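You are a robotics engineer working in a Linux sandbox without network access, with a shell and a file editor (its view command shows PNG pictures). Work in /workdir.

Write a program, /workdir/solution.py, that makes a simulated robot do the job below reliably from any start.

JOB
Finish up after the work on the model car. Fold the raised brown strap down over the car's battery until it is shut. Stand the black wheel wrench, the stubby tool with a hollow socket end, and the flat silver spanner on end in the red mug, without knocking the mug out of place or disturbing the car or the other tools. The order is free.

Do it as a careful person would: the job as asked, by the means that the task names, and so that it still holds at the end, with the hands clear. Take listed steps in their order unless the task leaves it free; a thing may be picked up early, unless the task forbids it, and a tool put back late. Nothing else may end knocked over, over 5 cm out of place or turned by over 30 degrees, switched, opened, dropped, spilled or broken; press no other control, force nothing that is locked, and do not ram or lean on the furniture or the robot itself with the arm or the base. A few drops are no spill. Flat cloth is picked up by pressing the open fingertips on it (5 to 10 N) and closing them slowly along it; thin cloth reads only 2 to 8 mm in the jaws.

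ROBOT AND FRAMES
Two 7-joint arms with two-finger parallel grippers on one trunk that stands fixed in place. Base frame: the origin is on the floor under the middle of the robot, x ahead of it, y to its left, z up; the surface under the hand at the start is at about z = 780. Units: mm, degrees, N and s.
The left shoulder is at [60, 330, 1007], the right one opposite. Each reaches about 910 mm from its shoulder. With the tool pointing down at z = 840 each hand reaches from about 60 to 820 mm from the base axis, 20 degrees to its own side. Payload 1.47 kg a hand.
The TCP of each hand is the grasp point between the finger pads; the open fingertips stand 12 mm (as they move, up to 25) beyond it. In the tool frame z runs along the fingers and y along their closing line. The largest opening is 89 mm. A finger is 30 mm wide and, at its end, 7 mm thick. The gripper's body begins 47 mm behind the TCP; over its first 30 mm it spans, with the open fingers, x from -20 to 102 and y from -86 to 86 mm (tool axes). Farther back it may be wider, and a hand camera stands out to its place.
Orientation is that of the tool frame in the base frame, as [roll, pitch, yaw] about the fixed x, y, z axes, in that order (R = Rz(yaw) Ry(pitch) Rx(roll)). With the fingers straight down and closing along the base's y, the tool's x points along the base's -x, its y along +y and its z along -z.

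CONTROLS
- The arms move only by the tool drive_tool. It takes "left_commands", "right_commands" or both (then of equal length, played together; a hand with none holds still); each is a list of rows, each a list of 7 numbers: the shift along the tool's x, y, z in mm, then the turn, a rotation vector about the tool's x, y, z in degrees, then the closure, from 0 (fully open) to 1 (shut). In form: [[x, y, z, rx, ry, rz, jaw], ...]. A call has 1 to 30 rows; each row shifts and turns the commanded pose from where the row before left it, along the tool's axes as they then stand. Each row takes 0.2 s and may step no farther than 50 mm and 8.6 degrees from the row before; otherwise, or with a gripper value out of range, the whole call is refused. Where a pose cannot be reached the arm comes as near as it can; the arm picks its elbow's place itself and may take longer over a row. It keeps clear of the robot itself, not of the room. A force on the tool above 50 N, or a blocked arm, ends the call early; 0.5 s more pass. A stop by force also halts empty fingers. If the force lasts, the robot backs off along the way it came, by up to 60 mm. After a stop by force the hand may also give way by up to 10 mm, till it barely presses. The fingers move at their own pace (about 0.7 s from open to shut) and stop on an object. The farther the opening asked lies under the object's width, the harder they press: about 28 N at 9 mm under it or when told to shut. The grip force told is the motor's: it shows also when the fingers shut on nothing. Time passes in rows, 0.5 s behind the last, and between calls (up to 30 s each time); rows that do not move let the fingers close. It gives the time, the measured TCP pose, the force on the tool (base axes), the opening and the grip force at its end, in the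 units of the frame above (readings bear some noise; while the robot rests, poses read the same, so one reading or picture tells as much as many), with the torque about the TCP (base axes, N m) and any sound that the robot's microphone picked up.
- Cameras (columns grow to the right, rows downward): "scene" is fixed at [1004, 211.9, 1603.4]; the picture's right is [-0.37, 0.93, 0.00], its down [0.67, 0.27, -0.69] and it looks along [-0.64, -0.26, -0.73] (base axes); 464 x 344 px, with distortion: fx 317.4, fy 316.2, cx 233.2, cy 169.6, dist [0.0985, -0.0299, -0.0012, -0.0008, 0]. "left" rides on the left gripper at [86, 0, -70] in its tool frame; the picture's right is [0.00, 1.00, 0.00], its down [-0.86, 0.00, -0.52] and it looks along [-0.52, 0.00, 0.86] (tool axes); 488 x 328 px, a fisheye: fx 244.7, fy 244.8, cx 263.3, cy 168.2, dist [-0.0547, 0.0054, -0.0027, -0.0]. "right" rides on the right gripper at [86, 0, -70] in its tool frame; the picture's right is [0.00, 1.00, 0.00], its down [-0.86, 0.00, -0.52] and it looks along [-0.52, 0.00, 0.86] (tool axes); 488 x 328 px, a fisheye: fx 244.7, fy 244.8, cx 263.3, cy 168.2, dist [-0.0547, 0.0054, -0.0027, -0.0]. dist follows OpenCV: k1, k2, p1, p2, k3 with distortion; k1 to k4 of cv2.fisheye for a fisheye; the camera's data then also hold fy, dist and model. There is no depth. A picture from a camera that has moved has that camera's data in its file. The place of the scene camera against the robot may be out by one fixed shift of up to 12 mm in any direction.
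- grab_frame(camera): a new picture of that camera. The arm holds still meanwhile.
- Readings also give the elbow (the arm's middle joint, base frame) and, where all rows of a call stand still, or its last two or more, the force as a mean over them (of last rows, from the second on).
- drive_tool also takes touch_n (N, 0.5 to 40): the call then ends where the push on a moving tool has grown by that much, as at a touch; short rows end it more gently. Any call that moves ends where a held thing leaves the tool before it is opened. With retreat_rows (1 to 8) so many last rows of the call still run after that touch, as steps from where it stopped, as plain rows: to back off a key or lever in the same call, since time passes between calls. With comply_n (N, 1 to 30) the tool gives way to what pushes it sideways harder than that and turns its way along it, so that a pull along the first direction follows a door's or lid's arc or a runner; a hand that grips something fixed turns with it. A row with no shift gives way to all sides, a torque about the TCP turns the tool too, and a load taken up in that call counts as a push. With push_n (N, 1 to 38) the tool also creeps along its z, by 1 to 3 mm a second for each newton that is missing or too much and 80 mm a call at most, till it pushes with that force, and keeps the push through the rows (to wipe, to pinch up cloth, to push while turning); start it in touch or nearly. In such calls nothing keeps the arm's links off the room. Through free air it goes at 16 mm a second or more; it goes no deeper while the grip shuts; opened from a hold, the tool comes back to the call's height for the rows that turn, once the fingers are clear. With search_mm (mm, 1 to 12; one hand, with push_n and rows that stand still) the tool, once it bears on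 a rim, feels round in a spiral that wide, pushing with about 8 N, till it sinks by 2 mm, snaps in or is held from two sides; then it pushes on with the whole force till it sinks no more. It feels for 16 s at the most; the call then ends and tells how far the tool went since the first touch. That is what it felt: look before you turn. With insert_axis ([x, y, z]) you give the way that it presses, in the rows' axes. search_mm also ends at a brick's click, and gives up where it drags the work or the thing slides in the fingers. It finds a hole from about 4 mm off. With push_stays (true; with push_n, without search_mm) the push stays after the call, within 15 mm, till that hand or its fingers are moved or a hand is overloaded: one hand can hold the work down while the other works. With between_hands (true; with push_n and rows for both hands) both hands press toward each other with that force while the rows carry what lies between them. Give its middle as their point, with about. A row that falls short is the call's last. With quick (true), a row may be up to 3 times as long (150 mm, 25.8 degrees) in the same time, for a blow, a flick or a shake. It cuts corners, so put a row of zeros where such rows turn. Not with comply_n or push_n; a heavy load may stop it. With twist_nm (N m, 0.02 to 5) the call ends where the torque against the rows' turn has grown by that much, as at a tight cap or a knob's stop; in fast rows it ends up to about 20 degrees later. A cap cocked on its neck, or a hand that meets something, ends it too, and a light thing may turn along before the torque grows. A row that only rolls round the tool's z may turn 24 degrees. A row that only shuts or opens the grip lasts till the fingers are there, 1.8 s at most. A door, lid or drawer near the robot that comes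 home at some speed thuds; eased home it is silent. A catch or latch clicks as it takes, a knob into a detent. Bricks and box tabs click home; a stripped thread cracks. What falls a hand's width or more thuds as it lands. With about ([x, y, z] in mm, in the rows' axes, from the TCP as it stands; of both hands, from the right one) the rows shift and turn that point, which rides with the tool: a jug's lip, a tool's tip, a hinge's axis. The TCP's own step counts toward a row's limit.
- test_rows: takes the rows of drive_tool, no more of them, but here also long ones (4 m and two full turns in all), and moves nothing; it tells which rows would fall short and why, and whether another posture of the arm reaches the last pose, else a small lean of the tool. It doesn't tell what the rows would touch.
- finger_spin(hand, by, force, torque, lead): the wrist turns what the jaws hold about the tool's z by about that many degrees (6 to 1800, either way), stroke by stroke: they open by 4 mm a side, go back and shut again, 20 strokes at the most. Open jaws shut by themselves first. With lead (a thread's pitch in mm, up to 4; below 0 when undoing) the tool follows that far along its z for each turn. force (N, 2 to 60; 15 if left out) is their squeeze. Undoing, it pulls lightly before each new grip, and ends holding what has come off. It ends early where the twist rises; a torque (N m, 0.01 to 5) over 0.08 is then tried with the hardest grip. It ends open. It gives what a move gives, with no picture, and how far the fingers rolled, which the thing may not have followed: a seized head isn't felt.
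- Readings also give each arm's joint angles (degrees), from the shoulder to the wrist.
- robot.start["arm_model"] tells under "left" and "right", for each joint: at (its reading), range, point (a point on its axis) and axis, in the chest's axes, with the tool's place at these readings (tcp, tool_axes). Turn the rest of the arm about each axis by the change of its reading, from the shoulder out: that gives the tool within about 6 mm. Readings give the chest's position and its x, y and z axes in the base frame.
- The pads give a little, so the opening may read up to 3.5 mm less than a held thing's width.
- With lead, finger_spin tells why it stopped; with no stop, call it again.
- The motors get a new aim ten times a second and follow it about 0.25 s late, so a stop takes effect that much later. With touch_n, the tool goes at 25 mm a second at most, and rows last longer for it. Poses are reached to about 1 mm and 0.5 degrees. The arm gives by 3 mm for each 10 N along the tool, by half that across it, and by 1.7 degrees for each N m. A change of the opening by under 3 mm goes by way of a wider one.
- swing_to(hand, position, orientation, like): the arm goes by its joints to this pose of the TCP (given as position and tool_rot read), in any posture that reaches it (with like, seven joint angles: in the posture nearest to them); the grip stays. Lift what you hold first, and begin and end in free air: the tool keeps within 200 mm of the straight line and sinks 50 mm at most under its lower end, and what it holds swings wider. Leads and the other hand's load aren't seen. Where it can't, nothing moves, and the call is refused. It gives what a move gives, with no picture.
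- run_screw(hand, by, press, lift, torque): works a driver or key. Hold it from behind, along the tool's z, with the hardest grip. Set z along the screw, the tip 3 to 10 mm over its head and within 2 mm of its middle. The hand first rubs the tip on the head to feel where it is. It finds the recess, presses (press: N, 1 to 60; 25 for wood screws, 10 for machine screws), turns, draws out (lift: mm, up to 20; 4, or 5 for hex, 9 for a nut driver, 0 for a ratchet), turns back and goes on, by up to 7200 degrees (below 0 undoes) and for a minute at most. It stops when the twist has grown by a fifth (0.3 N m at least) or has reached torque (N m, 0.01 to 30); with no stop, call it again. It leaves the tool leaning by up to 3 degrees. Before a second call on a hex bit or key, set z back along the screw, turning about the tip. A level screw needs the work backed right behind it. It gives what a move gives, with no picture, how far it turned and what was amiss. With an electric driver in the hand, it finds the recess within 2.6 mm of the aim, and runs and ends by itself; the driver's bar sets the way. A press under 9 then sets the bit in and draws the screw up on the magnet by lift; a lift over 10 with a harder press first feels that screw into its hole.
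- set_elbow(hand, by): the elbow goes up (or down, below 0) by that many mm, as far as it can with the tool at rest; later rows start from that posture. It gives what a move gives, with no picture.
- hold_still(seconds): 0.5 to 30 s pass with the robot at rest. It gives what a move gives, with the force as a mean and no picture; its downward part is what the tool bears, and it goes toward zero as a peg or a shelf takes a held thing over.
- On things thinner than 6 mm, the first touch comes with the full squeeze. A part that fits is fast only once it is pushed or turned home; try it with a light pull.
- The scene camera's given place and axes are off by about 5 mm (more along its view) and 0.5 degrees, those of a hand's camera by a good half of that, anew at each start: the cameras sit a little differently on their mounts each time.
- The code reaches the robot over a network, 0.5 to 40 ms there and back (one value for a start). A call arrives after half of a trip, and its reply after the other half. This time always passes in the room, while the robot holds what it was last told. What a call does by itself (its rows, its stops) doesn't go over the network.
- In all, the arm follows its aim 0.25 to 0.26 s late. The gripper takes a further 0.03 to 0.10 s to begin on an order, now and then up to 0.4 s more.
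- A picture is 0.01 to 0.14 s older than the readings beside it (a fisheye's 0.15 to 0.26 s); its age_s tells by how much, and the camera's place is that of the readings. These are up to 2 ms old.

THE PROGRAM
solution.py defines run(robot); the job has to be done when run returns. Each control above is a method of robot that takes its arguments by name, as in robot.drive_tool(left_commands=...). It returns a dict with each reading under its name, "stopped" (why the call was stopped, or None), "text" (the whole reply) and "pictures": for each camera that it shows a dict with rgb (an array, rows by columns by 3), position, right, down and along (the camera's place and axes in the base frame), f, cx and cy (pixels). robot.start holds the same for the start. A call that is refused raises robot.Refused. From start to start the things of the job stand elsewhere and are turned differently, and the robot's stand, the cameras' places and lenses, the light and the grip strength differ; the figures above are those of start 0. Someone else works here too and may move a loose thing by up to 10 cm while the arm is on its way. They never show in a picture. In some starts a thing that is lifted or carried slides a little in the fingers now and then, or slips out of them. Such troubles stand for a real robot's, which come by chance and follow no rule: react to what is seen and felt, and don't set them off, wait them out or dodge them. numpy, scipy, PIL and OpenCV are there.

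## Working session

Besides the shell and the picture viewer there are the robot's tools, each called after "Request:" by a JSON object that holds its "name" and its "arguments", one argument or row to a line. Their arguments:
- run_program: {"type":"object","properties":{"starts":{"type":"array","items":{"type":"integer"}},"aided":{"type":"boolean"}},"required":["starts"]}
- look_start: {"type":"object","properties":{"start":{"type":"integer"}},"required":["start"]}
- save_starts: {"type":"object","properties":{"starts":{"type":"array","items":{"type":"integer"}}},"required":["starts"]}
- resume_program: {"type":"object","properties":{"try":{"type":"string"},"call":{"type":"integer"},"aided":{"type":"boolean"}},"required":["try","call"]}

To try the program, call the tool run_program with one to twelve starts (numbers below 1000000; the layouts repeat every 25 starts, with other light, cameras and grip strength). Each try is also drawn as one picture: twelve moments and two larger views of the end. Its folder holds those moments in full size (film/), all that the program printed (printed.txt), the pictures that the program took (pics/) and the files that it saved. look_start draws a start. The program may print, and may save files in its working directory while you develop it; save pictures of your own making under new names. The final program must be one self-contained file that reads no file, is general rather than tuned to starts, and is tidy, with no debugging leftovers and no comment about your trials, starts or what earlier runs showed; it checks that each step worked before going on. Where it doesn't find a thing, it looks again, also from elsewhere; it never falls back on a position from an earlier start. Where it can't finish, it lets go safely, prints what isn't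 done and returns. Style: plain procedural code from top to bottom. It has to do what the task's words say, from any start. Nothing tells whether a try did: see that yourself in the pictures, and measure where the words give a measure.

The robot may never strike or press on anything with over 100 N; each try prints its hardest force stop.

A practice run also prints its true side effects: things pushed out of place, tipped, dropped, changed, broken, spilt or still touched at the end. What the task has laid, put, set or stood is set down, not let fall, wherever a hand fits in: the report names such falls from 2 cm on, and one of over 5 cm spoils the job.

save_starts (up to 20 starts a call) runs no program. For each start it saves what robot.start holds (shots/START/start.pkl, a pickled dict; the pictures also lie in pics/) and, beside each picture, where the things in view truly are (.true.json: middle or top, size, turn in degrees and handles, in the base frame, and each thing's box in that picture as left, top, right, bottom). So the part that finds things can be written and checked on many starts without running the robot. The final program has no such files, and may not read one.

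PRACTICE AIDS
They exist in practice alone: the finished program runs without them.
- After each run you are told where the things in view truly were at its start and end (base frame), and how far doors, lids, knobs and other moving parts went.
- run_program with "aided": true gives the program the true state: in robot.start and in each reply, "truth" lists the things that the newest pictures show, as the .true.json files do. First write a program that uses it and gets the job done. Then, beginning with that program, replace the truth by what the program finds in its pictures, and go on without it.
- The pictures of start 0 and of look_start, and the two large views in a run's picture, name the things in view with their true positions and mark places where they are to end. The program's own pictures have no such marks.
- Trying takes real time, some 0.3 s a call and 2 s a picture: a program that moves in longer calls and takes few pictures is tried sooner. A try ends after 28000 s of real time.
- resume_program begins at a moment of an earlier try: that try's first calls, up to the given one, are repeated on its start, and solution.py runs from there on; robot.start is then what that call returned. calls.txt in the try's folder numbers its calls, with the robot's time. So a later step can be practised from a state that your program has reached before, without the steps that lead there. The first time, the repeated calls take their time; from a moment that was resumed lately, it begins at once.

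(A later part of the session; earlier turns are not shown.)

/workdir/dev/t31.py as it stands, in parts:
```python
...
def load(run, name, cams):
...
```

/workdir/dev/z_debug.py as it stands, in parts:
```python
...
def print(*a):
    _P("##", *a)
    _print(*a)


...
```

Request:
{"name": "run_program", "arguments": {
  "starts": [202,204,205,207,212,217,218,219,220,221,222,223],
  "aided": false
}}

```text
start 202: the program ran to its end; ended at 408 s after 198 calls; force stops 0; side effects: none; picture: runs/019_start202/film.png
truly, at the start (base frame, mm): wheel wrench middle [250.0, -278.0, 793.0], turned -39.0 degrees; mug middle [344.0, -26.0, 827.0], turned 77.0 degrees; car stand middle [742.0, 35.0, 818.0], turned -90.0 degrees; spanner middle [407.0, 224.0, 784.0], turned -133.0 degrees; left battery strap middle [704.0, -58.0, 953.0], turned to 60.0 degrees (shut 0.0, open 100.0); rear left body pad middle [650.0, -184.0, 955.0], turned to -0.0 degrees (shut -12.0, open 12.0); rear left wheel middle [622.0, -126.0, 880.0], turned -90.0 degrees; rear left tyre warmer middle [622.0, -126.0, 879.0], turned -90.0 degrees; front left wheel nut middle [600.0, 204.0, 880.0], turned -90.0 degrees; front left wheel middle [622.0, 204.0, 880.0], turned -90.0 degrees; front left tyre warmer middle [622.0, 204.0, 879.0], turned -90.0 degrees; front left steering knuckle middle [632.0, 204.0, 882.0], turned to 0.0 degrees (shut -18.0, open 18.0); marker pen middle [290.0, 230.0, 789.0], turned -90.0 degrees; motor fan rotor middle [679.0, 100.0, 876.0], turned to 0.0 degrees (shut 0.0, open 360.0); black battery plug middle [689.0, 46.0, 888.0], turned -90.0 degrees; front left body pad middle [690.0, 287.0, 922.0], turned to -0.0 degrees (shut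 -12.0, open 12.0)
truly, at the end (base frame, mm): wheel wrench middle [326.0, -51.0, 850.0], turned 93.0 degrees; mug middle [344.0, -26.0, 827.0], turned 77.0 degrees; car stand middle [742.0, 35.0, 818.0], turned -90.0 degrees; spanner middle [365.0, -24.0, 872.0], turned -143.0 degrees; left battery strap middle [704.0, -15.0, 881.0], turned to -0.0 degrees (shut 0.0, open 100.0)
truly, parts that move: left battery strap turns from 0 (shut) to 100 (open) degrees: 60 at the start, -0 to 60 on the way, -0 at the end; rear left body pad turns from -12 (shut) to 12 (open) degrees: -0 at the start, -0 to -0 on the way, -0 at the end; front left steering knuckle turns from -18 (shut) to 18 (open) degrees: 0 at the start, 0 to 0 on the way, 0 at the end; motor fan rotor turns from 0 (shut) to 360 (open) degrees: 0 at the start, 0 to 0 on the way, -0 at the end; front left body pad turns from -12 (shut) to 12 (open) degrees: -0 at the start, -0 to -0 on the way, -0 at the end; rear right body pad turns from -12 (shut) to 12 (open) degrees: -0 at the start, -0 to -0 on the way, -0 at the end; right battery strap turns from 0 (shut) to 100 (open) degrees: -0 at the start, -0 to -0 on the way, -0 at the end; middle body pad turns from -4 (shut) to 44 (open) degrees: -0 at the start, -0 to -0 on the way, -0 at the end
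Spanner: the spanner does not sit in the fingers as it should
Spanner: the spanner was not found
Spanner: the spanner was not found
The strap is shut and both tools stand in the mug.

start 204: the program ran to its end; ended at 216 s after 105 calls; force stops 0; side effects: none; picture: runs/019_start204/film.png
truly, at the start (base frame, mm): wheel wrench middle [385.0, -281.0, 793.0], turned -90.0 degrees; mug middle [324.0, -102.0, 827.0], turned -59.0 degrees; car stand middle [792.0, 84.0, 818.0], turned -90.0 degrees; spanner middle [453.0, 336.0, 784.0], turned 114.0 degrees; left battery strap middle [754.0, -8.0, 953.0], turned to 60.0 degrees (shut 0.0, open 100.0); rear left body pad middle [700.0, -134.0, 955.0], turned to -0.0 degrees (shut -12.0, open 12.0); rear left wheel nut middle [650.0, -76.0, 880.0], turned -90.0 degrees; rear left wheel middle [672.0, -76.0, 880.0], turned -90.0 degrees; rear left tyre warmer middle [671.0, -76.0, 879.0], turned -90.0 degrees
truly, at the end (base frame, mm): wheel wrench middle [298.0, -94.0, 850.0], turned -35.0 degrees; mug middle [324.0, -102.0, 827.0], turned -59.0 degrees; car stand middle [792.0, 84.0, 818.0], turned -90.0 degrees; spanner middle [345.0, -74.0, 873.0], turned 27.0 degrees; left battery strap middle [754.0, 35.0, 881.0], turned to -0.0 degrees (shut 0.0, open 100.0)
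truly, parts that move: left battery strap turns from 0 (shut) to 100 (open) degrees: 60 at the start, -0 to 60 on the way, -0 at the end; rear left body pad turns from -12 (shut) to 12 (open) degrees: -0 at the start, -0 to -0 on the way, -0 at the end; rear right body pad turns from -12 (shut) to 12 (open) degrees: -0 at the start, -0 to -0 on the way, -0 at the end; right battery strap turns from 0 (shut) to 100 (open) degrees: -0 at the start, -0 to -0 on the way, -0 at the end; motor fan rotor turns from 0 (shut) to 360 (open) degrees: 0 at the start, 0 to 0 on the way, -0 at the end; rear left wheel hub turns from 0 (shut) to 360 (open) degrees: 0 at the start, 0 to 0 on the way, 0 at the end; front left steering knuckle turns from -18 (shut) to 18 (open) degrees: 0 at the start, 0 to 0 on the way, 0 at the end; front left wheel hub turns from 0 (shut) to 360 (open) degrees: -0 at the start, -0 to -0 on the way, -0 at the end
The strap is shut and both tools stand in the mug.

start 205: the program ran to its end; ended at 268 s after 128 calls; force stops 0; side effects: none; picture: runs/019_start205/film.png
truly, at the start (base frame, mm): wheel wrench middle [328.0, -95.0, 793.0], turned 90.0 degrees; mug middle [384.0, 41.0, 827.0], turned -1.0 degrees; car stand middle [792.0, -16.0, 818.0], turned -90.0 degrees; spanner middle [376.0, 344.0, 784.0], turned -61.0 degrees; left battery strap middle [753.0, -108.0, 953.0], turned to 60.0 degrees (shut 0.0, open 100.0); marker pen middle [340.0, 180.0, 789.0], turned -90.0 degrees; rear left body pad middle [700.0, -234.0, 955.0], turned to -0.0 degrees (shut -12.0, open 12.0); rear left wheel middle [672.0, -176.0, 880.0], turned -90.0 degrees; front left wheel middle [672.0, 154.0, 880.0], turned -90.0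 degrees; rear left tyre warmer middle [671.0, -176.0, 879.0], turned -90.0 degrees; front left tyre warmer middle [672.0, 154.0, 879.0], turned -90.0 degrees; front left steering knuckle middle [682.0, 154.0, 882.0], turned to 0.0 degrees (shut -18.0, open 18.0)
truly, at the end (base frame, mm): wheel wrench middle [359.0, 37.0, 850.0], turned -21.0 degrees; mug middle [384.0, 41.0, 827.0], turned -1.0 degrees; car stand middle [792.0, -16.0, 818.0], turned -90.0 degrees; spanner middle [380.0, 55.0, 863.0], turned 75.0 degrees; left battery strap middle [754.0, -65.0, 881.0], turned to -0.0 degrees (shut 0.0, open 100.0)
truly, parts that move: left battery strap turns from 0 (shut) to 100 (open) degrees: 60 at the start, -0 to 60 on the way, -0 at the end; rear left body pad turns from -12 (shut) to 12 (open) degrees: -0 at the start, -0 to -0 on the way, -0 at the end; front left steering knuckle turns from -18 (shut) to 18 (open) degrees: 0 at the start, 0 to 0 on the way, 0 at the end; right battery strap turns from 0 (shut) to 100 (open) degrees: -0 at the start, -0 to -0 on the way, -0 at the end; motor fan rotor turns from 0 (shut) to 360 (open) degrees: 0 at the start, 0 to 0 on the way, -0 at the end; rear right body pad turns from -12 (shut) to 12 (open) degrees: -0 at the start, -0 to -0 on the way, -0 at the end; rear left wheel hub turns from 0 (shut) to 360 (open) degrees: 0 at the start, 0 to 0 on the way, 0 at the end; front left wheel hub turns from 0 (shut) to 360 (open) degrees: -0 at the start, -0 to -0 on the way, -0 at the end
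The wrench did not go into the mug as planned; looking again.
The strap is shut and both tools stand in the mug.

start 207: the program ran to its end; ended at 379 s after 195 calls; force stops 0; side effects: none; picture: runs/019_start207/film.png
truly, at the start (base frame, mm): wheel wrench middle [270.0, -265.0, 793.0], turned -167.0 degrees; mug middle [305.0, 27.0, 827.0], turned -70.0 degrees; car stand middle [792.0, 84.0, 818.0], turned -90.0 degrees; spanner middle [476.0, 128.0, 784.0], turned 115.0 degrees; left battery strap middle [754.0, -8.0, 953.0], turned to 60.0 degrees (shut 0.0, open 100.0); marker pen middle [340.0, 280.0, 789.0], turned -90.0 degrees; front left wheel middle [672.0, 254.0, 880.0], turned -90.0 degrees; front left tyre warmer middle [672.0, 254.0, 879.0], turned -90.0 degrees; front left steering knuckle middle [682.0, 254.0, 882.0], turned to 0.0 degrees (shut -18.0, open 18.0); rear left body pad middle [700.0, -134.0, 955.0], turned to -0.0 degrees (shut -12.0, open 12.0)
truly, at the end (base frame, mm): wheel wrench middle [308.0, 57.0, 850.0], turned 178.0 degrees; mug middle [305.0, 27.0, 827.0], turned -70.0 degrees; car stand middle [792.0, 84.0, 818.0], turned -90.0 degrees; spanner middle [310.0, 26.0, 860.0], turned 133.0 degrees; left battery strap middle [754.0, 35.0, 881.0], turned to -0.0 degrees (shut 0.0, open 100.0)
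truly, parts that move: left battery strap turns from 0 (shut) to 100 (open) degrees: 60 at the start, -0 to 60 on the way, -0 at the end; front left steering knuckle turns from -18 (shut) to 18 (open) degrees: 0 at the start, 0 to 0 on the way, 0 at the end; rear left body pad turns from -12 (shut) to 12 (open) degrees: -0 at the start, -0 to -0 on the way, -0 at the end; rear right body pad turns from -12 (shut) to 12 (open) degrees: -0 at the start, -0 to -0 on the way, -0 at the end; right battery strap turns from 0 (shut) to 100 (open) degrees: -0 at the start, -0 to -0 on the way, -0 at the end; motor fan rotor turns from 0 (shut) to 360 (open) degrees: 0 at the start, 0 to 0 on the way, -0 at the end; rear left wheel hub turns from 0 (shut) to 360 (open) degrees: 0 at the start, 0 to 0 on the way, 0 at the end; front left wheel hub turns from 0 (shut) to 360 (open) degrees: -0 at the start, -0 to -0 on the way, -0 at the end
Wrench: the wrench has moved
Wrench: the wrench has moved
Wrench: the wrench has moved
Wrench: the wrench has moved
Wrench: the wrench has moved
Wrench: the wrench slipped out of the fingers
The strap is shut and both tools stand in the mug.

start 212: the program ran to its end; ended at 1312 s after 510 calls; force stops 0; side effects: spanner on the floor; picture: runs/019_start212/film.png
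truly, at the start (base frame, mm): wheel wrench middle [441.0, -235.0, 793.0], turned -136.0 degrees; mug middle [280.0, -179.0, 827.0], turned -70.0 degrees; car stand middle [792.0, -16.0, 818.0], turned -90.0 degrees; spanner middle [426.0, 207.0, 784.0], turned -79.0 degrees; left battery strap middle [753.0, -108.0, 953.0], turned to 60.0 degrees (shut 0.0, open 100.0); marker pen middle [340.0, 180.0, 789.0], turned -90.0 degrees; front left wheel middle [672.0, 154.0, 880.0], turned -90.0 degrees; front left tyre warmer middle [672.0, 154.0, 879.0], turned -90.0 degrees; front left steering knuckle middle [682.0, 154.0, 882.0], turned to 0.0 degrees (shut -18.0, open 18.0); rear left body pad middle [700.0, -234.0, 955.0], turned to -0.0 degrees (shut -12.0, open 12.0); motor fan rotor middle [729.0, 50.0, 876.0], turned to 0.0 degrees (shut 0.0, open 360.0); rear left wheel nut middle [650.0, -176.0, 880.0], turned -90.0 degrees
truly, at the end (base frame, mm): wheel wrench middle [263.0, -176.0, 850.0], turned 73.0 degrees; mug middle [280.0, -179.0, 827.0], turned -70.0 degrees; car stand middle [792.0, -16.0, 818.0], turned -90.0 degrees; left battery strap middle [754.0, -65.0, 881.0], turned to -0.0 degrees (shut 0.0, open 100.0)
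truly, parts that move: left battery strap turns from 0 (shut) to 100 (open) degrees: 60 at the start, -0 to 60 on the way, -0 at the end; front left steering knuckle turns from -18 (shut) to 18 (open) degrees: 0 at the start, 0 to 0 on the way, 0 at the end; rear left body pad turns from -12 (shut) to 12 (open) degrees: -0 at the start, -0 to -0 on the way, -0 at the end; motor fan rotor turns from 0 (shut) to 360 (open) degrees: 0 at the start, 0 to 0 on the way, -0 at the end; rear right body pad turns from -12 (shut) to 12 (open) degrees: -0 at the start, -0 to -0 on the way, -0 at the end; right battery strap turns from 0 (shut) to 100 (open) degrees: -0 at the start, -0 to -0 on the way, -0 at the end; rear left wheel hub turns from 0 (shut) to 360 (open) degrees: 0 at the start, 0 to 0 on the way, 0 at the end; front left wheel hub turns from 0 (shut) to 360 (open) degrees: -0 at the start, -0 to -0 on the way, -0 at the end
Spanner: the spanner slipped out of the fingers
Spanner: the spanner was not found
Spanner: the spanner was not found
Spanner: the spanner was not found
Spanner: the spanner was not found
Spanner: the spanner was not found
Spanner: the spanner was not found
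Spanner: the spanner was not found
Spanner: the spanner was not found
Spanner: the spanner was not found
Spanner: the spanner was not found
Spanner: the spanner was not found
Spanner: the spanner was not found
Spanner: the spanner was not found
The strap is shut and both tools stand in the mug.

start 217: the program ran to its end; ended at 238 s after 118 calls; force stops 0; side effects: none; picture: runs/019_start217/film.png
truly, at the start (base frame, mm): wheel wrench middle [521.0, -409.0, 793.0], turned 92.0 degrees; mug middle [475.0, -175.0, 827.0], turned -153.0 degrees; car stand middle [842.0, 34.0, 818.0], turned -90.0 degrees; spanner middle [367.0, 111.0, 784.0], turned 172.0 degrees; left battery strap middle [803.0, -58.0, 953.0], turned to 60.0 degrees (shut 0.0, open 100.0); marker pen middle [390.0, 230.0, 789.0], turned -90.0 degrees; front left wheel nut middle [700.0, 204.0, 880.0], turned -90.0 degrees; front left wheel middle [722.0, 204.0, 880.0], turned -90.0 degrees; rear left body pad middle [750.0, -184.0, 955.0], turned to -0.0 degrees (shut -12.0, open 12.0); front left tyre warmer middle [722.0, 204.0, 879.0], turned -90.0 degrees; front left steering knuckle middle [732.0, 204.0, 882.0], turned to 0.0 degrees (shut -18.0, open 18.0)
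truly, at the end (base frame, mm): wheel wrench middle [493.0, -187.0, 850.0], turned 34.0 degrees; mug middle [475.0, -175.0, 827.0], turned -153.0 degrees; car stand middle [842.0, 34.0, 818.0], turned -90.0 degrees; spanner middle [476.0, -141.0, 869.0], turned 122.0 degrees; left battery strap middle [804.0, -15.0, 881.0], turned to -0.0 degrees (shut 0.0, open 100.0)
truly, parts that move: left battery strap turns from 0 (shut) to 100 (open) degrees: 60 at the start, -0 to 60 on the way, -0 at the end; rear left body pad turns from -12 (shut) to 12 (open) degrees: -0 at the start, -0 to -0 on the way, -0 at the end; front left steering knuckle turns from -18 (shut) to 18 (open) degrees: 0 at the start, 0 to 0 on the way, 0 at the end; rear right body pad turns from -12 (shut) to 12 (open) degrees: -0 at the start, -0 to -0 on the way, -0 at the end; right battery strap turns from 0 (shut) to 100 (open) degrees: -0 at the start, -0 to -0 on the way, -0 at the end; rear left wheel hub turns from 0 (shut) to 360 (open) degrees: 0 at the start, 0 to 0 on the way, 0 at the end; motor fan rotor turns from 0 (shut) to 360 (open) degrees: 0 at the start, 0 to 0 on the way, -0 at the end; middle body pad turns from -4 (shut) to 44 (open) degrees: -0 at the start, -0 to -0 on the way, -0 at the end
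Wrench: the wrench has moved
The strap is shut and both tools stand in the mug.

start 218: the program ran to its end; ended at 196 s after 103 calls; force stops 0; side effects: none; picture: runs/019_start218/film.png
truly, at the start (base frame, mm): wheel wrench middle [384.0, -361.0, 793.0], turned -47.0 degrees; mug middle [308.0, -158.0, 827.0], turned 116.0 degrees; car stand middle [792.0, -16.0, 818.0], turned -90.0 degrees; spanner middle [520.0, 161.0, 784.0], turned -95.0 degrees; left battery strap middle [753.0, -108.0, 953.0], turned to 60.0 degrees (shut 0.0, open 100.0); marker pen middle [340.0, 180.0, 789.0], turned -90.0 degrees; rear left body pad middle [700.0, -234.0, 955.0], turned to -0.0 degrees (shut -12.0, open 12.0); front left wheel nut middle [650.0, 154.0, 880.0], turned -90.0 degrees; rear left wheel middle [672.0, -176.0, 880.0], turned -90.0 degrees; front left wheel middle [672.0, 154.0, 880.0], turned -90.0 degrees; rear left tyre warmer middle [671.0, -176.0, 879.0], turned -90.0 degrees; front left tyre warmer middle [672.0, 154.0, 879.0], turned -90.0 degrees; front left steering knuckle middle [682.0, 154.0, 882.0], turned to 0.0 degrees (shut -18.0, open 18.0)
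truly, at the end (base frame, mm): wheel wrench middle [299.0, -180.0, 850.0], turned 127.0 degrees; mug middle [308.0, -158.0, 827.0], turned 116.0 degrees; car stand middle [792.0, -16.0, 818.0], turned -90.0 degrees; spanner middle [340.0, -152.0, 873.0], turned 46.0 degrees; left battery strap middle [754.0, -65.0, 881.0], turned to -0.0 degrees (shut 0.0, open 100.0)
truly, parts that move: left battery strap turns from 0 (shut) to 100 (open) degrees: 60 at the start, -0 to 60 on the way, -0 at the end; rear left body pad turns from -12 (shut) to 12 (open) degrees: -0 at the start, -0 to -0 on the way, -0 at the end; front left steering knuckle turns from -18 (shut) to 18 (open) degrees: 0 at the start, 0 to 0 on the way, 0 at the end; rear right body pad turns from -12 (shut) to 12 (open) degrees: -0 at the start, -0 to -0 on the way, -0 at the end; right battery strap turns from 0 (shut) to 100 (open) degrees: -0 at the start, -0 to -0 on the way, -0 at the end; motor fan rotor turns from 0 (shut) to 360 (open) degrees: 0 at the start, 0 to 0 on the way, -0 at the end; middle body pad turns from -4 (shut) to 44 (open) degrees: -0 at the start, -0 to -0 on the way, -0 at the end; front left wheel hub turns from 0 (shut) to 360 (open) degrees: -0 at the start, -0 to -0 on the way, -0 at the end
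The strap is shut and both tools stand in the mug.

start 219: the program ran to its end; ended at 244 s after 121 calls; force stops 0; side effects: none; picture: runs/019_start219/film.png
truly, at the start (base frame, mm): wheel wrench middle [358.0, -176.0, 793.0], turned 140.0 degrees; mug middle [467.0, -67.0, 827.0], turned 175.0 degrees; car stand middle [792.0, 84.0, 818.0], turned -90.0 degrees; spanner middle [445.0, 433.0, 784.0], turned 60.0 degrees; left battery strap middle [754.0, -8.0, 953.0], turned to 60.0 degrees (shut 0.0, open 100.0); marker pen middle [340.0, 280.0, 789.0], turned -90.0 degrees; front left wheel middle [672.0, 254.0, 880.0], turned -90.0 degrees; rear left body pad middle [700.0, -134.0, 955.0], turned to -0.0 degrees (shut -12.0, open 12.0); front left tyre warmer middle [672.0, 254.0, 879.0], turned -90.0 degrees; rear left wheel middle [672.0, -76.0, 880.0], turned -90.0 degrees; front left body pad middle [740.0, 337.0, 922.0], turned to -0.0 degrees (shut -12.0, open 12.0)
truly, at the end (base frame, mm): wheel wrench middle [482.0, -85.0, 850.0], turned -163.0 degrees; mug middle [467.0, -67.0, 827.0], turned 175.0 degrees; car stand middle [792.0, 84.0, 818.0], turned -90.0 degrees; spanner middle [502.0, -41.0, 873.0], turned 55.0 degrees; left battery strap middle [754.0, 35.0, 881.0], turned to -0.0 degrees (shut 0.0, open 100.0)
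truly, parts that move: left battery strap turns from 0 (shut) to 100 (open) degrees: 60 at the start, -0 to 60 on the way, -0 at the end; rear left body pad turns from -12 (shut) to 12 (open) degrees: -0 at the start, -0 to -0 on the way, -0 at the end; front left body pad turns from -12 (shut) to 12 (open) degrees: -0 at the start, -0 to -0 on the way, -0 at the end; rear right body pad turns from -12 (shut) to 12 (open) degrees: -0 at the start, -0 to -0 on the way, -0 at the end; right battery strap turns from 0 (shut) to 100 (open) degrees: -0 at the start, -0 to -0 on the way, -0 at the end; motor fan rotor turns from 0 (shut) to 360 (open) degrees: 0 at the start, 0 to 0 on the way, 0 at the end; rear left wheel hub turns from 0 (shut) to 360 (open) degrees: 0 at the start, 0 to 0 on the way, 0 at the end; front left wheel hub turns from 0 (shut) to 360 (open) degrees: -0 at the start, -0 to -0 on the way, -0 at the end
Wrench: the wrench has moved
The strap is shut and both tools stand in the mug.

start 220: the program ran to its end; ended at 204 s after 103 calls; force stops 0; side effects: none; picture: runs/019_start220/film.png
truly, at the start (base frame, mm): wheel wrench middle [358.0, -293.0, 793.0], turned 109.0 degrees; mug middle [251.0, -71.0, 827.0], turned -12.0 degrees; car stand middle [742.0, 34.0, 818.0], turned -90.0 degrees; spanner middle [358.0, 177.0, 784.0], turned -81.0 degrees; left battery strap middle [703.0, -58.0, 953.0], turned to 60.0 degrees (shut 0.0, open 100.0); rear left body pad middle [650.0, -184.0, 955.0], turned to -0.0 degrees (shut -12.0, open 12.0); rear left wheel nut middle [600.0, -126.0, 880.0], turned -90.0 degrees; rear left wheel middle [622.0, -126.0, 880.0], turned -90.0 degrees; rear left tyre warmer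 middle [621.0, -126.0, 879.0], turned -90.0 degrees; front left wheel nut middle [600.0, 204.0, 880.0], turned -90.0 degrees; front left wheel middle [622.0, 204.0, 880.0], turned -90.0 degrees; front left tyre warmer middle [622.0, 204.0, 879.0], turned -90.0 degrees; marker pen middle [290.0, 230.0, 789.0], turned -90.0 degrees; front left steering knuckle middle [632.0, 204.0, 882.0], turned to 0.0 degrees (shut -18.0, open 18.0); hex driver middle [603.0, -370.0, 792.0], turned -2.0 degrees; battery pack middle [703.0, -20.0, 867.0], turned -90.0 degrees
truly, at the end (base frame, mm): wheel wrench middle [215.0, -76.0, 850.0], turned -24.0 degrees; mug middle [250.0, -71.0, 827.0], turned -11.0 degrees; car stand middle [742.0, 34.0, 818.0], turned -90.0 degrees; spanner middle [262.0, -77.0, 870.0], turned -22.0 degrees; left battery strap middle [704.0, -15.0, 881.0], turned to -0.0 degrees (shut 0.0, open 100.0)
truly, parts that move: left battery strap turns from 0 (shut) to 100 (open) degrees: 60 at the start, -0 to 60 on the way, -0 at the end; rear left body pad turns from -12 (shut) to 12 (open) degrees: -0 at the start, -0 to -0 on the way, -0 at the end; front left steering knuckle turns from -18 (shut) to 18 (open) degrees: 0 at the start, 0 to 0 on the way, 0 at the end; rear right body pad turns from -12 (shut) to 12 (open) degrees: -0 at the start, -0 to -0 on the way, -0 at the end; right battery strap turns from 0 (shut) to 100 (open) degrees: -0 at the start, -0 to -0 on the way, -0 at the end; motor fan rotor turns from 0 (shut) to 360 (open) degrees: 0 at the start, 0 to 0 on the way, -0 at the end; middle body pad turns from -4 (shut) to 44 (open) degrees: -0 at the start, -0 to -0 on the way, -0 at the end; rear left wheel hub turns from 0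 (shut) to 360 (open) degrees: 0 at the start, 0 to 0 on the way, 0 at the end
The strap is shut and both tools stand in the mug.

start 221: the program ran to its end; ended at 247 s after 134 calls; force stops 0; side effects: none; picture: runs/019_start221/film.png
truly, at the start (base frame, mm): wheel wrench middle [430.0, -324.0, 793.0], turned 116.0 degrees; mug middle [464.0, -64.0, 827.0], turned 55.0 degrees; car stand middle [842.0, 84.0, 818.0], turned -90.0 degrees; spanner middle [512.0, 438.0, 784.0], turned -127.0 degrees; left battery strap middle [804.0, -8.0, 953.0], turned to 60.0 degrees (shut 0.0, open 100.0); marker pen middle [390.0, 280.0, 789.0], turned -90.0 degrees
truly, at the end (base frame, mm): wheel wrench middle [462.0, -92.0, 850.0], turned -137.0 degrees; mug middle [464.0, -64.0, 827.0], turned 55.0 degrees; car stand middle [842.0, 84.0, 818.0], turned -90.0 degrees; spanner middle [456.0, -47.0, 871.0], turned -95.0 degrees; left battery strap middle [804.0, 35.0, 881.0], turned to -0.0 degrees (shut 0.0, open 100.0)
truly, parts that move: left battery strap turns from 0 (shut) to 100 (open) degrees: 60 at the start, -0 to 60 on the way, -0 at the end; rear left body pad turns from -12 (shut) to 12 (open) degrees: -0 at the start, -0 to -0 on the way, -0 at the end; motor fan rotor turns from 0 (shut) to 360 (open) degrees: 0 at the start, 0 to 0 on the way, -0 at the end; right battery strap turns from 0 (shut) to 100 (open) degrees: -0 at the start, -0 to -0 on the way, -0 at the end; rear right body pad turns from -12 (shut) to 12 (open) degrees: -0 at the start, -0 to -0 on the way, -0 at the end; front left wheel hub turns from 0 (shut) to 360 (open) degrees: -0 at the start, -0 to -0 on the way, -0 at the end; front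 left steering knuckle turns from -18 (shut) to 18 (open) degrees: 0 at the start, 0 to 0 on the way, 0 at the end; rear left wheel hub turns from 0 (shut) to 360 (open) degrees: 0 at the start, 0 to 0 on the way, 0 at the end
Spanner: the spanner slipped out of the fingers
Spanner: the left arm cannot swing to where it should
The strap is shut and both tools stand in the mug.

start 222: the program ran to its end; ended at 225 s after 118 calls; force stops 0; side effects: none; picture: runs/019_start222/film.png
truly, at the start (base frame, mm): wheel wrench middle [342.0, -245.0, 793.0], turned -39.0 degrees; mug middle [297.0, -50.0, 827.0], turned -126.0 degrees; car stand middle [742.0, 34.0, 818.0], turned -90.0 degrees; spanner middle [369.0, 347.0, 784.0], turned 85.0 degrees; left battery strap middle [703.0, -58.0, 953.0], turned to 60.0 degrees (shut 0.0, open 100.0); rear left body pad middle [650.0, -184.0, 955.0], turned to -0.0 degrees (shut -12.0, open 12.0); marker pen middle [290.0, 230.0, 789.0], turned -90.0 degrees; rear left wheel nut middle [600.0, -126.0, 880.0], turned -90.0 degrees; front left wheel middle [622.0, 204.0, 880.0], turned -90.0 degrees; front left tyre warmer middle [622.0, 204.0, 879.0], turned -90.0 degrees; front left steering knuckle middle [632.0, 204.0, 882.0], turned to 0.0 degrees (shut -18.0, open 18.0); rear left wheel middle [622.0, -126.0, 880.0], turned -90.0 degrees; rear left tyre warmer middle [621.0, -126.0, 879.0], turned -90.0 degrees; front left body pad middle [690.0, 287.0, 922.0], turned to -0.0 degrees (shut -12.0, open 12.0); motor fan rotor middle [679.0, 100.0, 876.0], turned to 0.0 degrees (shut 0.0, open 360.0)
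truly, at the end (base frame, mm): wheel wrench middle [290.0, -32.0, 850.0], turned -127.0 degrees; mug middle [297.0, -50.0, 827.0], turned -126.0 degrees; car stand middle [742.0, 34.0, 818.0], turned -90.0 degrees; spanner middle [335.0, -20.0, 870.0], turned 23.0 degrees; left battery strap middle [704.0, -15.0, 881.0], turned to -0.0 degrees (shut 0.0, open 100.0)
truly, parts that move: left battery strap turns from 0 (shut) to 100 (open) degrees: 60 at the start, -0 to 60 on the way, -0 at the end; rear left body pad turns from -12 (shut) to 12 (open) degrees: -0 at the start, -0 to -0 on the way, -0 at the end; front left steering knuckle turns from -18 (shut) to 18 (open) degrees: 0 at the start, 0 to 0 on the way, 0 at the end; front left body pad turns from -12 (shut) to 12 (open) degrees: -0 at the start, -0 to -0 on the way, -0 at the end; motor fan rotor turns from 0 (shut) to 360 (open) degrees: 0 at the start, 0 to 0 on the way, 0 at the end; rear right body pad turns from -12 (shut) to 12 (open) degrees: -0 at the start, -0 to -0 on the way, -0 at the end; right battery strap turns from 0 (shut) to 100 (open) degrees: -0 at the start, -0 to -0 on the way, -0 at the end; middle body pad turns from -4 (shut) to 44 (open) degrees: -0 at the start, -0 to -0 on the way, -0 at the end
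Wrench: the wrench has moved
The strap is shut and both tools stand in the mug.

start 223: the program ran to its end; ended at 198 s after 102 calls; force stops 0; side effects: none; picture: runs/019_start223/film.png
truly, at the start (base frame, mm): wheel wrench middle [221.0, -130.0, 793.0], turned 26.0 degrees; mug middle [267.0, 86.0, 827.0], turned 59.0 degrees; car stand middle [742.0, 84.0, 818.0], turned -90.0 degrees; spanner middle [451.0, 296.0, 784.0], turned 80.0 degrees; left battery strap middle [704.0, -8.0, 953.0], turned to 60.0 degrees (shut 0.0, open 100.0); marker pen middle [290.0, 280.0, 789.0], turned -90.0 degrees; rear left body pad middle [650.0, -134.0, 955.0], turned to -0.0 degrees (shut -12.0, open 12.0); front left wheel nut middle [600.0, 254.0, 880.0], turned -90.0 degrees; front left wheel middle [622.0, 254.0, 880.0], turned -90.0 degrees; front left tyre warmer middle [622.0, 254.0, 879.0], turned -90.0 degrees; front left steering knuckle middle [632.0, 254.0, 882.0], turned to 0.0 degrees (shut -18.0, open 18.0); rear left wheel nut middle [600.0, -76.0, 880.0], turned -90.0 degrees; rear left wheel middle [622.0, -76.0, 880.0], turned -90.0 degrees; rear left tyre warmer middle [621.0, -76.0, 879.0], turned -90.0 degrees; front left body pad middle [690.0, 337.0, 922.0], turned to -0.0 degrees (shut -12.0, open 12.0); motor fan rotor middle [679.0, 150.0, 876.0], turned to 0.0 degrees (shut 0.0, open 360.0)
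truly, at the end (base frame, mm): wheel wrench middle [251.0, 89.0, 850.0], turned 60.0 degrees; mug middle [267.0, 86.0, 827.0], turned 59.0 degrees; car stand middle [742.0, 84.0, 818.0], turned -90.0 degrees; spanner middle [279.0, 46.0, 873.0], turned -49.0 degrees; left battery strap middle [704.0, 35.0, 881.0], turned to -0.0 degrees (shut 0.0, open 100.0)
truly, parts that move: left battery strap turns from 0 (shut) to 100 (open) degrees: 60 at the start, -0 to 60 on the way, -0 at the end; rear left body pad turns from -12 (shut) to 12 (open) degrees: -0 at the start, -0 to -0 on the way, -0 at the end; front left steering knuckle turns from -18 (shut) to 18 (open) degrees: 0 at the start, 0 to 0 on the way, 0 at the end; front left body pad turns from -12 (shut) to 12 (open) degrees: -0 at the start, -0 to -0 on the way, -0 at the end; motor fan rotor turns from 0 (shut) to 360 (open) degrees: 0 at the start, 0 to 0 on the way, -0 at the end; rear right body pad turns from -12 (shut) to 12 (open) degrees: -0 at the start, -0 to -0 on the way, -0 at the end; right battery strap turns from 0 (shut) to 100 (open) degrees: -0 at the start, -0 to -0 on the way, -0 at the end; front left wheel hub turns from 0 (shut) to 360 (open) degrees: -0 at the start, -0 to -0 on the way, -0 at the end
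The strap is shut and both tools stand in the mug.
```

```bash
cd /workdir/runs; cat > /workdir/CALLS <<'E'
#!/bin/bash
sed -n $2,$3p /workdir/runs/$1/calls.txt | tr '\n' ';' | sed 's/drive_tool/D/g;s/grab_frame/G/g;s/swing_to/S/g;s/test_rows/T/g;s/ s / /g'; echo
ls /workdir/runs/$1/pics | grep png | sed 's/.png//;s/_right/r/;s/_left/l/' | head -${4:-60} | tr '\n' ' '; echo
E
cat > /workdir/MONT <<'E'
#!/usr/bin/env python3
import sys, cv2, numpy as np, glob
run, ns = sys.argv[1], sys.argv[2:]
ims = []
for n in ns:
    f = [x for x in glob.glob(f'/workdir/runs/{run}/pics/{int(n.rstrip("lr")):03d}_*.png') if 'scene' not in x and (n[-1] not in 'lr' or x.split('_')[-1][0] == n[-1])][0]
    im = cv2.imread(f); cv2.putText(im, f.split('/')[-1][:-4], (5, 18), 0, 0.6, (0, 255, 255), 2); ims.append(im)
while len(ims) % 3: ims.append(np.zeros_like(ims[0]))
cv2.imwrite('/tmp/m.png', np.vstack([np.hstack(ims[i:i + 3]) for i in range(0, len(ims), 3)]))
E
chmod +x /workdir/CALLS /workdir/MONT; /workdir/CALLS 019_start212 60 110 45
```

```text
60 111.2 G;61 113.3 S;62 113.3 G;63 120.5 S;64 120.5 G;65 125.2 T;66 126.3 D;67 128.0 D;68 128.0 G;69 131.1 D;70 131.1 G;71 134.2 D;72 137.2 D;73 137.9 D;74 139.0 D;75 139.0 G;76 140.8 D;77 142.5 D;78 145.6 T;79 150.7 D;80 150.7 G;81 155.8 T;82 159.5 D;83 159.6 G;84 164.5 T;85 168.2 D;86 168.2 G;87 169.5 T;88 170.8 D;89 171.9 D;90 173.5 S;91 174.6 D;92 174.6 G;93 178.4 S;94 178.4 G;95 180.9 S;96 180.9 G;97 183.7 S;98 183.7 G;99 196.9 S;100 196.9 G;101 201.3 S;102 201.3 G;103 204.7 S;104 204.7 G;105 210.1 S;106 212.4 S;107 212.5 G;108 216.2 S;109 218.3 S;110 218.3 G;
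000l 000r 000_scene 004r 006r 009r 024r 026r 028r 031r 036r 038r 044r 052r 055r 058r 060r 073r 075r 077r 080r 085r 087r 093r 099r 103r 107r 114r 116r 118r 121r 124r 126r 128r 132l 135r 139l 141l 143l 146l 148l 151l 153l 156l 158l 
```

View /workdir/runs/019_start212/film.png

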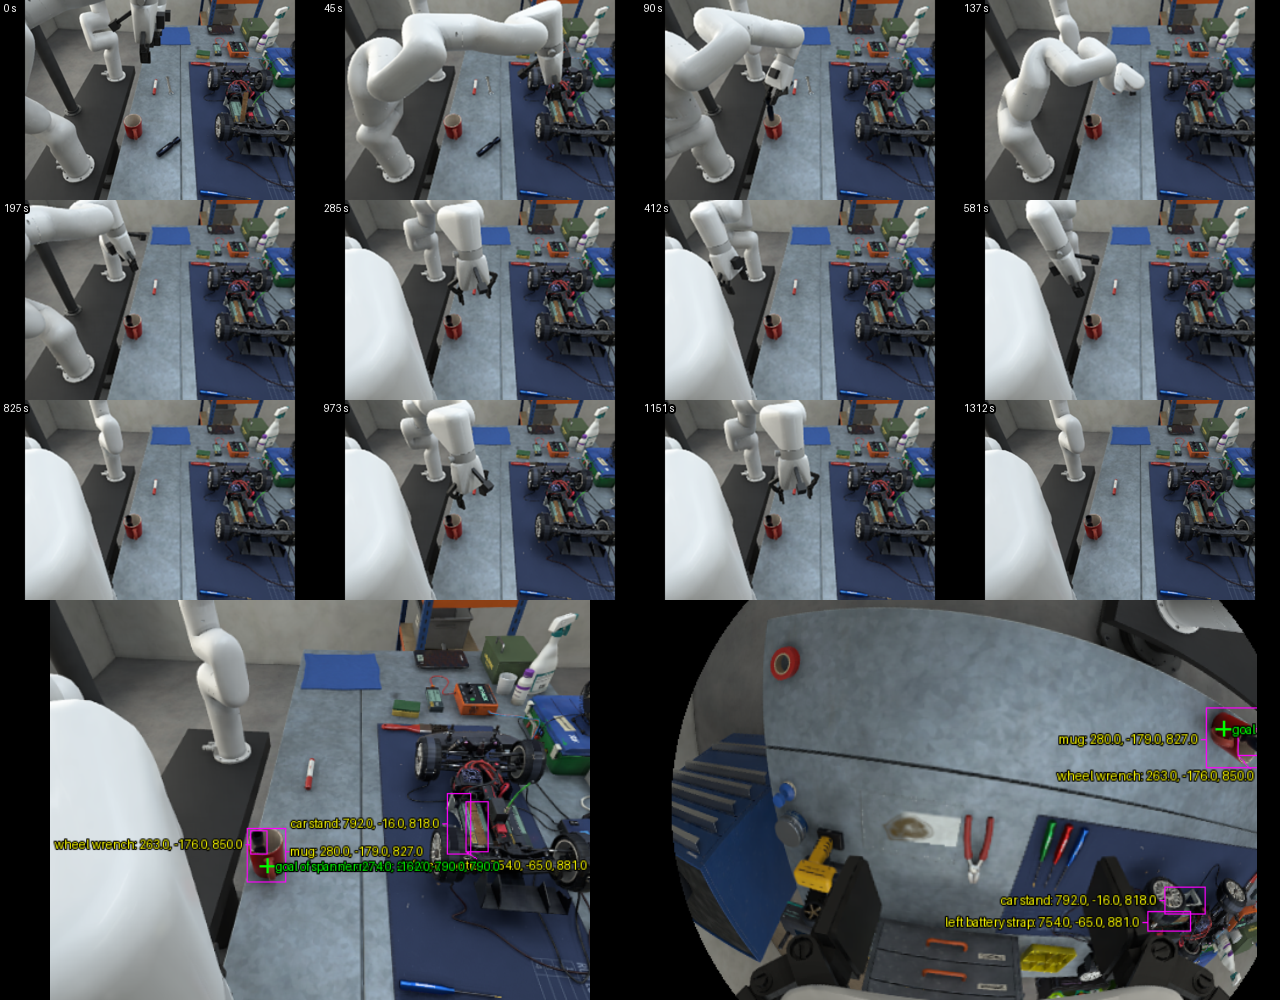

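```bash
cd /workdir; ./MONT 019_start212 93 99 103 107 114 116; for n in 099 103 107; do python3 -c "
import json;d=json.load(open('/workdir/runs/019_start212/pics/${n}_right.json'));print(d['position'],d['along'])"; done
```

```text
[248.7, -46.2, 1112.3] [-0.466, -0.4621, -0.7545]
[258.0, -36.3, 1110.3] [-0.4649, -0.4647, -0.7535]
[266.6, -29.0, 1106.2] [-0.4652, -0.4644, -0.7536]
```

View /tmp/m.png

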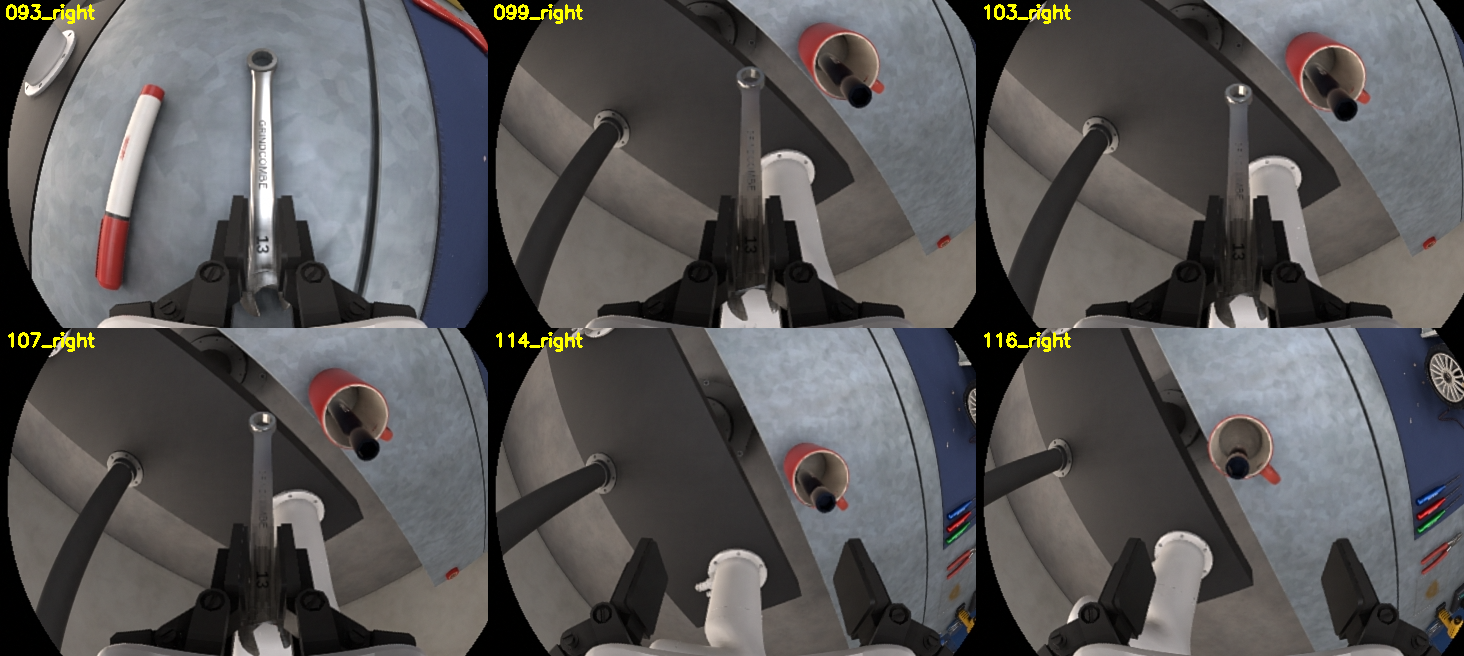

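```bash
cd /workdir; ./CALLS 019_start202 60 200 80; ./CALLS 019_start207 28 125 60
```

```text
60 105.8 S;61 105.8 G;62 112.1 S;63 112.1 G;64 115.8 T;65 116.9 D;66 118.9 D;67 118.9 G;68 122.2 D;69 122.2 G;70 125.9 D;71 127.3 D;72 128.0 D;73 129.1 D;74 130.2 D;75 130.2 T;76 131.5 D;77 133.4 D;78 135.3 S;79 136.4 D;80 136.4 G;81 142.8 S;82 148.6 S;83 148.6 G;84 152.0 T;85 153.1 D;86 154.8 D;87 154.8 G;88 158.2 D;89 158.2 G;90 161.4 D;91 164.2 D;92 164.8 D;93 165.9 D;94 166.0 G;95 168.0 D;96 169.5 D;97 171.8 T;98 178.3 D;99 179.3 D;100 179.3 G;101 180.5 T;102 183.0 D;103 183.0 G;104 187.2 D;105 187.2 G;106 191.4 D;107 191.4 G;108 195.6 D;109 198.0 D;110 199.1 D;111 201.5 D;112 201.6 T;113 202.9 D;114 204.0 D;115 206.5 S;116 207.6 D;117 207.6 G;118 209.9 S;119 209.9 G;120 212.2 S;121 212.2 G;122 224.6 S;123 224.6 G;124 226.8 S;125 226.8 G;126 229.2 S;127 229.2 G;128 239.7 S;129 239.7 G;130 241.1 S;131 241.1 G;132 243.3 S;133 243.3 G;134 254.4 S;135 254.4 G;136 258.3 S;137 258.3 G;138 261.7 S;139 261.7 G;140 265.9 S;141 265.9 G;142 271.1 S;143 272.7 S;144 272.7 G;145 275.9 S;146 278.0 S;147 278.0 G;148 281.4 S;149 281.4 G;150 284.2 S;151 284.2 G;152 286.8 S;153 286.8 G;154 298.6 S;155 298.6 G;156 300.9 S;157 300.9 G;158 303.2 S;159 303.2 G;160 314.9 S;161 314.9 G;162 317.1 S;163 317.1 G;164 319.7 S;165 319.7 G;166 330.7 S;167 330.7 G;168 333.9 S;169 333.9 G;170 338.5 S;171 338.5 G;172 342.7 S;173 342.7 G;174 348.5 S;175 349.8 S;176 349.8 G;177 352.4 S;178 353.8 S;179 353.8 G;180 358.2 S;181 358.2 G;182 360.9 S;183 360.9 G;184 363.4 S;185 363.4 G;186 375.0 S;187 375.0 G;188 377.3 S;189 377.3 G;190 379.9 S;191 380.0 G;192 391.4 S;193 391.4 G;194 393.6 S;195 393.6 G;196 396.0 S;197 396.0 G;198 408.5 S;
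000l 000r 000_scene 004r 006r 008r 023r 025r 027r 030r 035r 037r 043r 050r 053r 055r 058r 070r 073r 075r 078r 083r 085r 098r 102l 107l 109l 115l 122l 126l 128l 130l 142l 144l 146l 149l 151l 153l 156l 158l 160l 163l 165l 167l 169l 173r 176l 178l 180l 183l 185l 187l 190l 192l 194l 197l 199l 201l 204l 206l 209r 212l 215l 217l 219l 221l 224l 226l 228l 230l 232l 
28 81.8 G;29 84.3 T;30 85.5 D;31 87.3 D;32 87.3 G;33 88.1 T;34 89.5 D;35 91.0 D;36 92.8 S;37 94.0 D;38 94.0 G;39 97.3 S;40 97.3 G;41 100.2 T;42 101.4 D;43 103.7 D;44 103.8 G;45 104.6 T;46 106.1 D;47 107.7 D;48 110.7 S;49 111.8 D;50 111.9 G;51 115.3 S;52 115.3 G;53 118.3 T;54 119.4 D;55 121.8 D;56 121.8 G;57 122.4 T;58 123.7 D;59 125.3 D;60 128.3 S;61 129.9 D;62 130.0 G;63 136.2 S;64 136.2 G;65 139.7 T;66 140.8 D;67 142.7 D;68 142.7 G;69 143.3 T;70 144.6 D;71 146.1 D;72 147.9 S;73 149.1 D;74 149.1 G;75 153.6 S;76 153.6 G;77 156.5 T;78 157.6 D;79 159.5 D;80 159.5 G;81 162.1 D;82 162.2 G;83 162.9 T;84 164.2 D;85 166.1 D;86 167.9 S;87 169.0 D;88 169.1 G;89 174.3 S;90 174.3 G;91 178.1 T;92 179.9 D;93 181.7 D;94 181.7 G;95 185.2 D;96 185.2 G;97 188.6 D;98 191.8 D;99 192.5 D;100 193.6 D;101 193.7 G;102 195.6 D;103 197.1 D;104 198.8 T;105 205.3 D;106 206.2 D;107 206.3 G;108 210.8 T;109 214.5 D;110 214.6 G;111 216.0 T;112 218.3 D;113 218.3 G;114 221.0 D;115 221.0 G;116 225.4 D;117 225.4 G;118 230.0 D;119 231.5 D;120 232.4 D;121 234.7 D;122 234.9 T;123 236.2 D;124 237.4 D;125 239.1 S;
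000l 000r 000_scene 004r 006r 008r 025l 027l 030l 033l 038r 043r 050r 052r 057r 065r 067r 072r 079r 082r 086r 093r 096r 100r 103r 109r 112r 116r 119r 124r 132r 135r 139r 141r 143r 154r 157r 159r 162r 166r 185r 189l 193l 195l 201l 206l 209l 212l 214l 225l 227l 229l 
```

```bash
cd /workdir; ./MONT 019_start207 38 43 50 52 57 65 67 72 79 82 86 93
```

```text
(no output)
```

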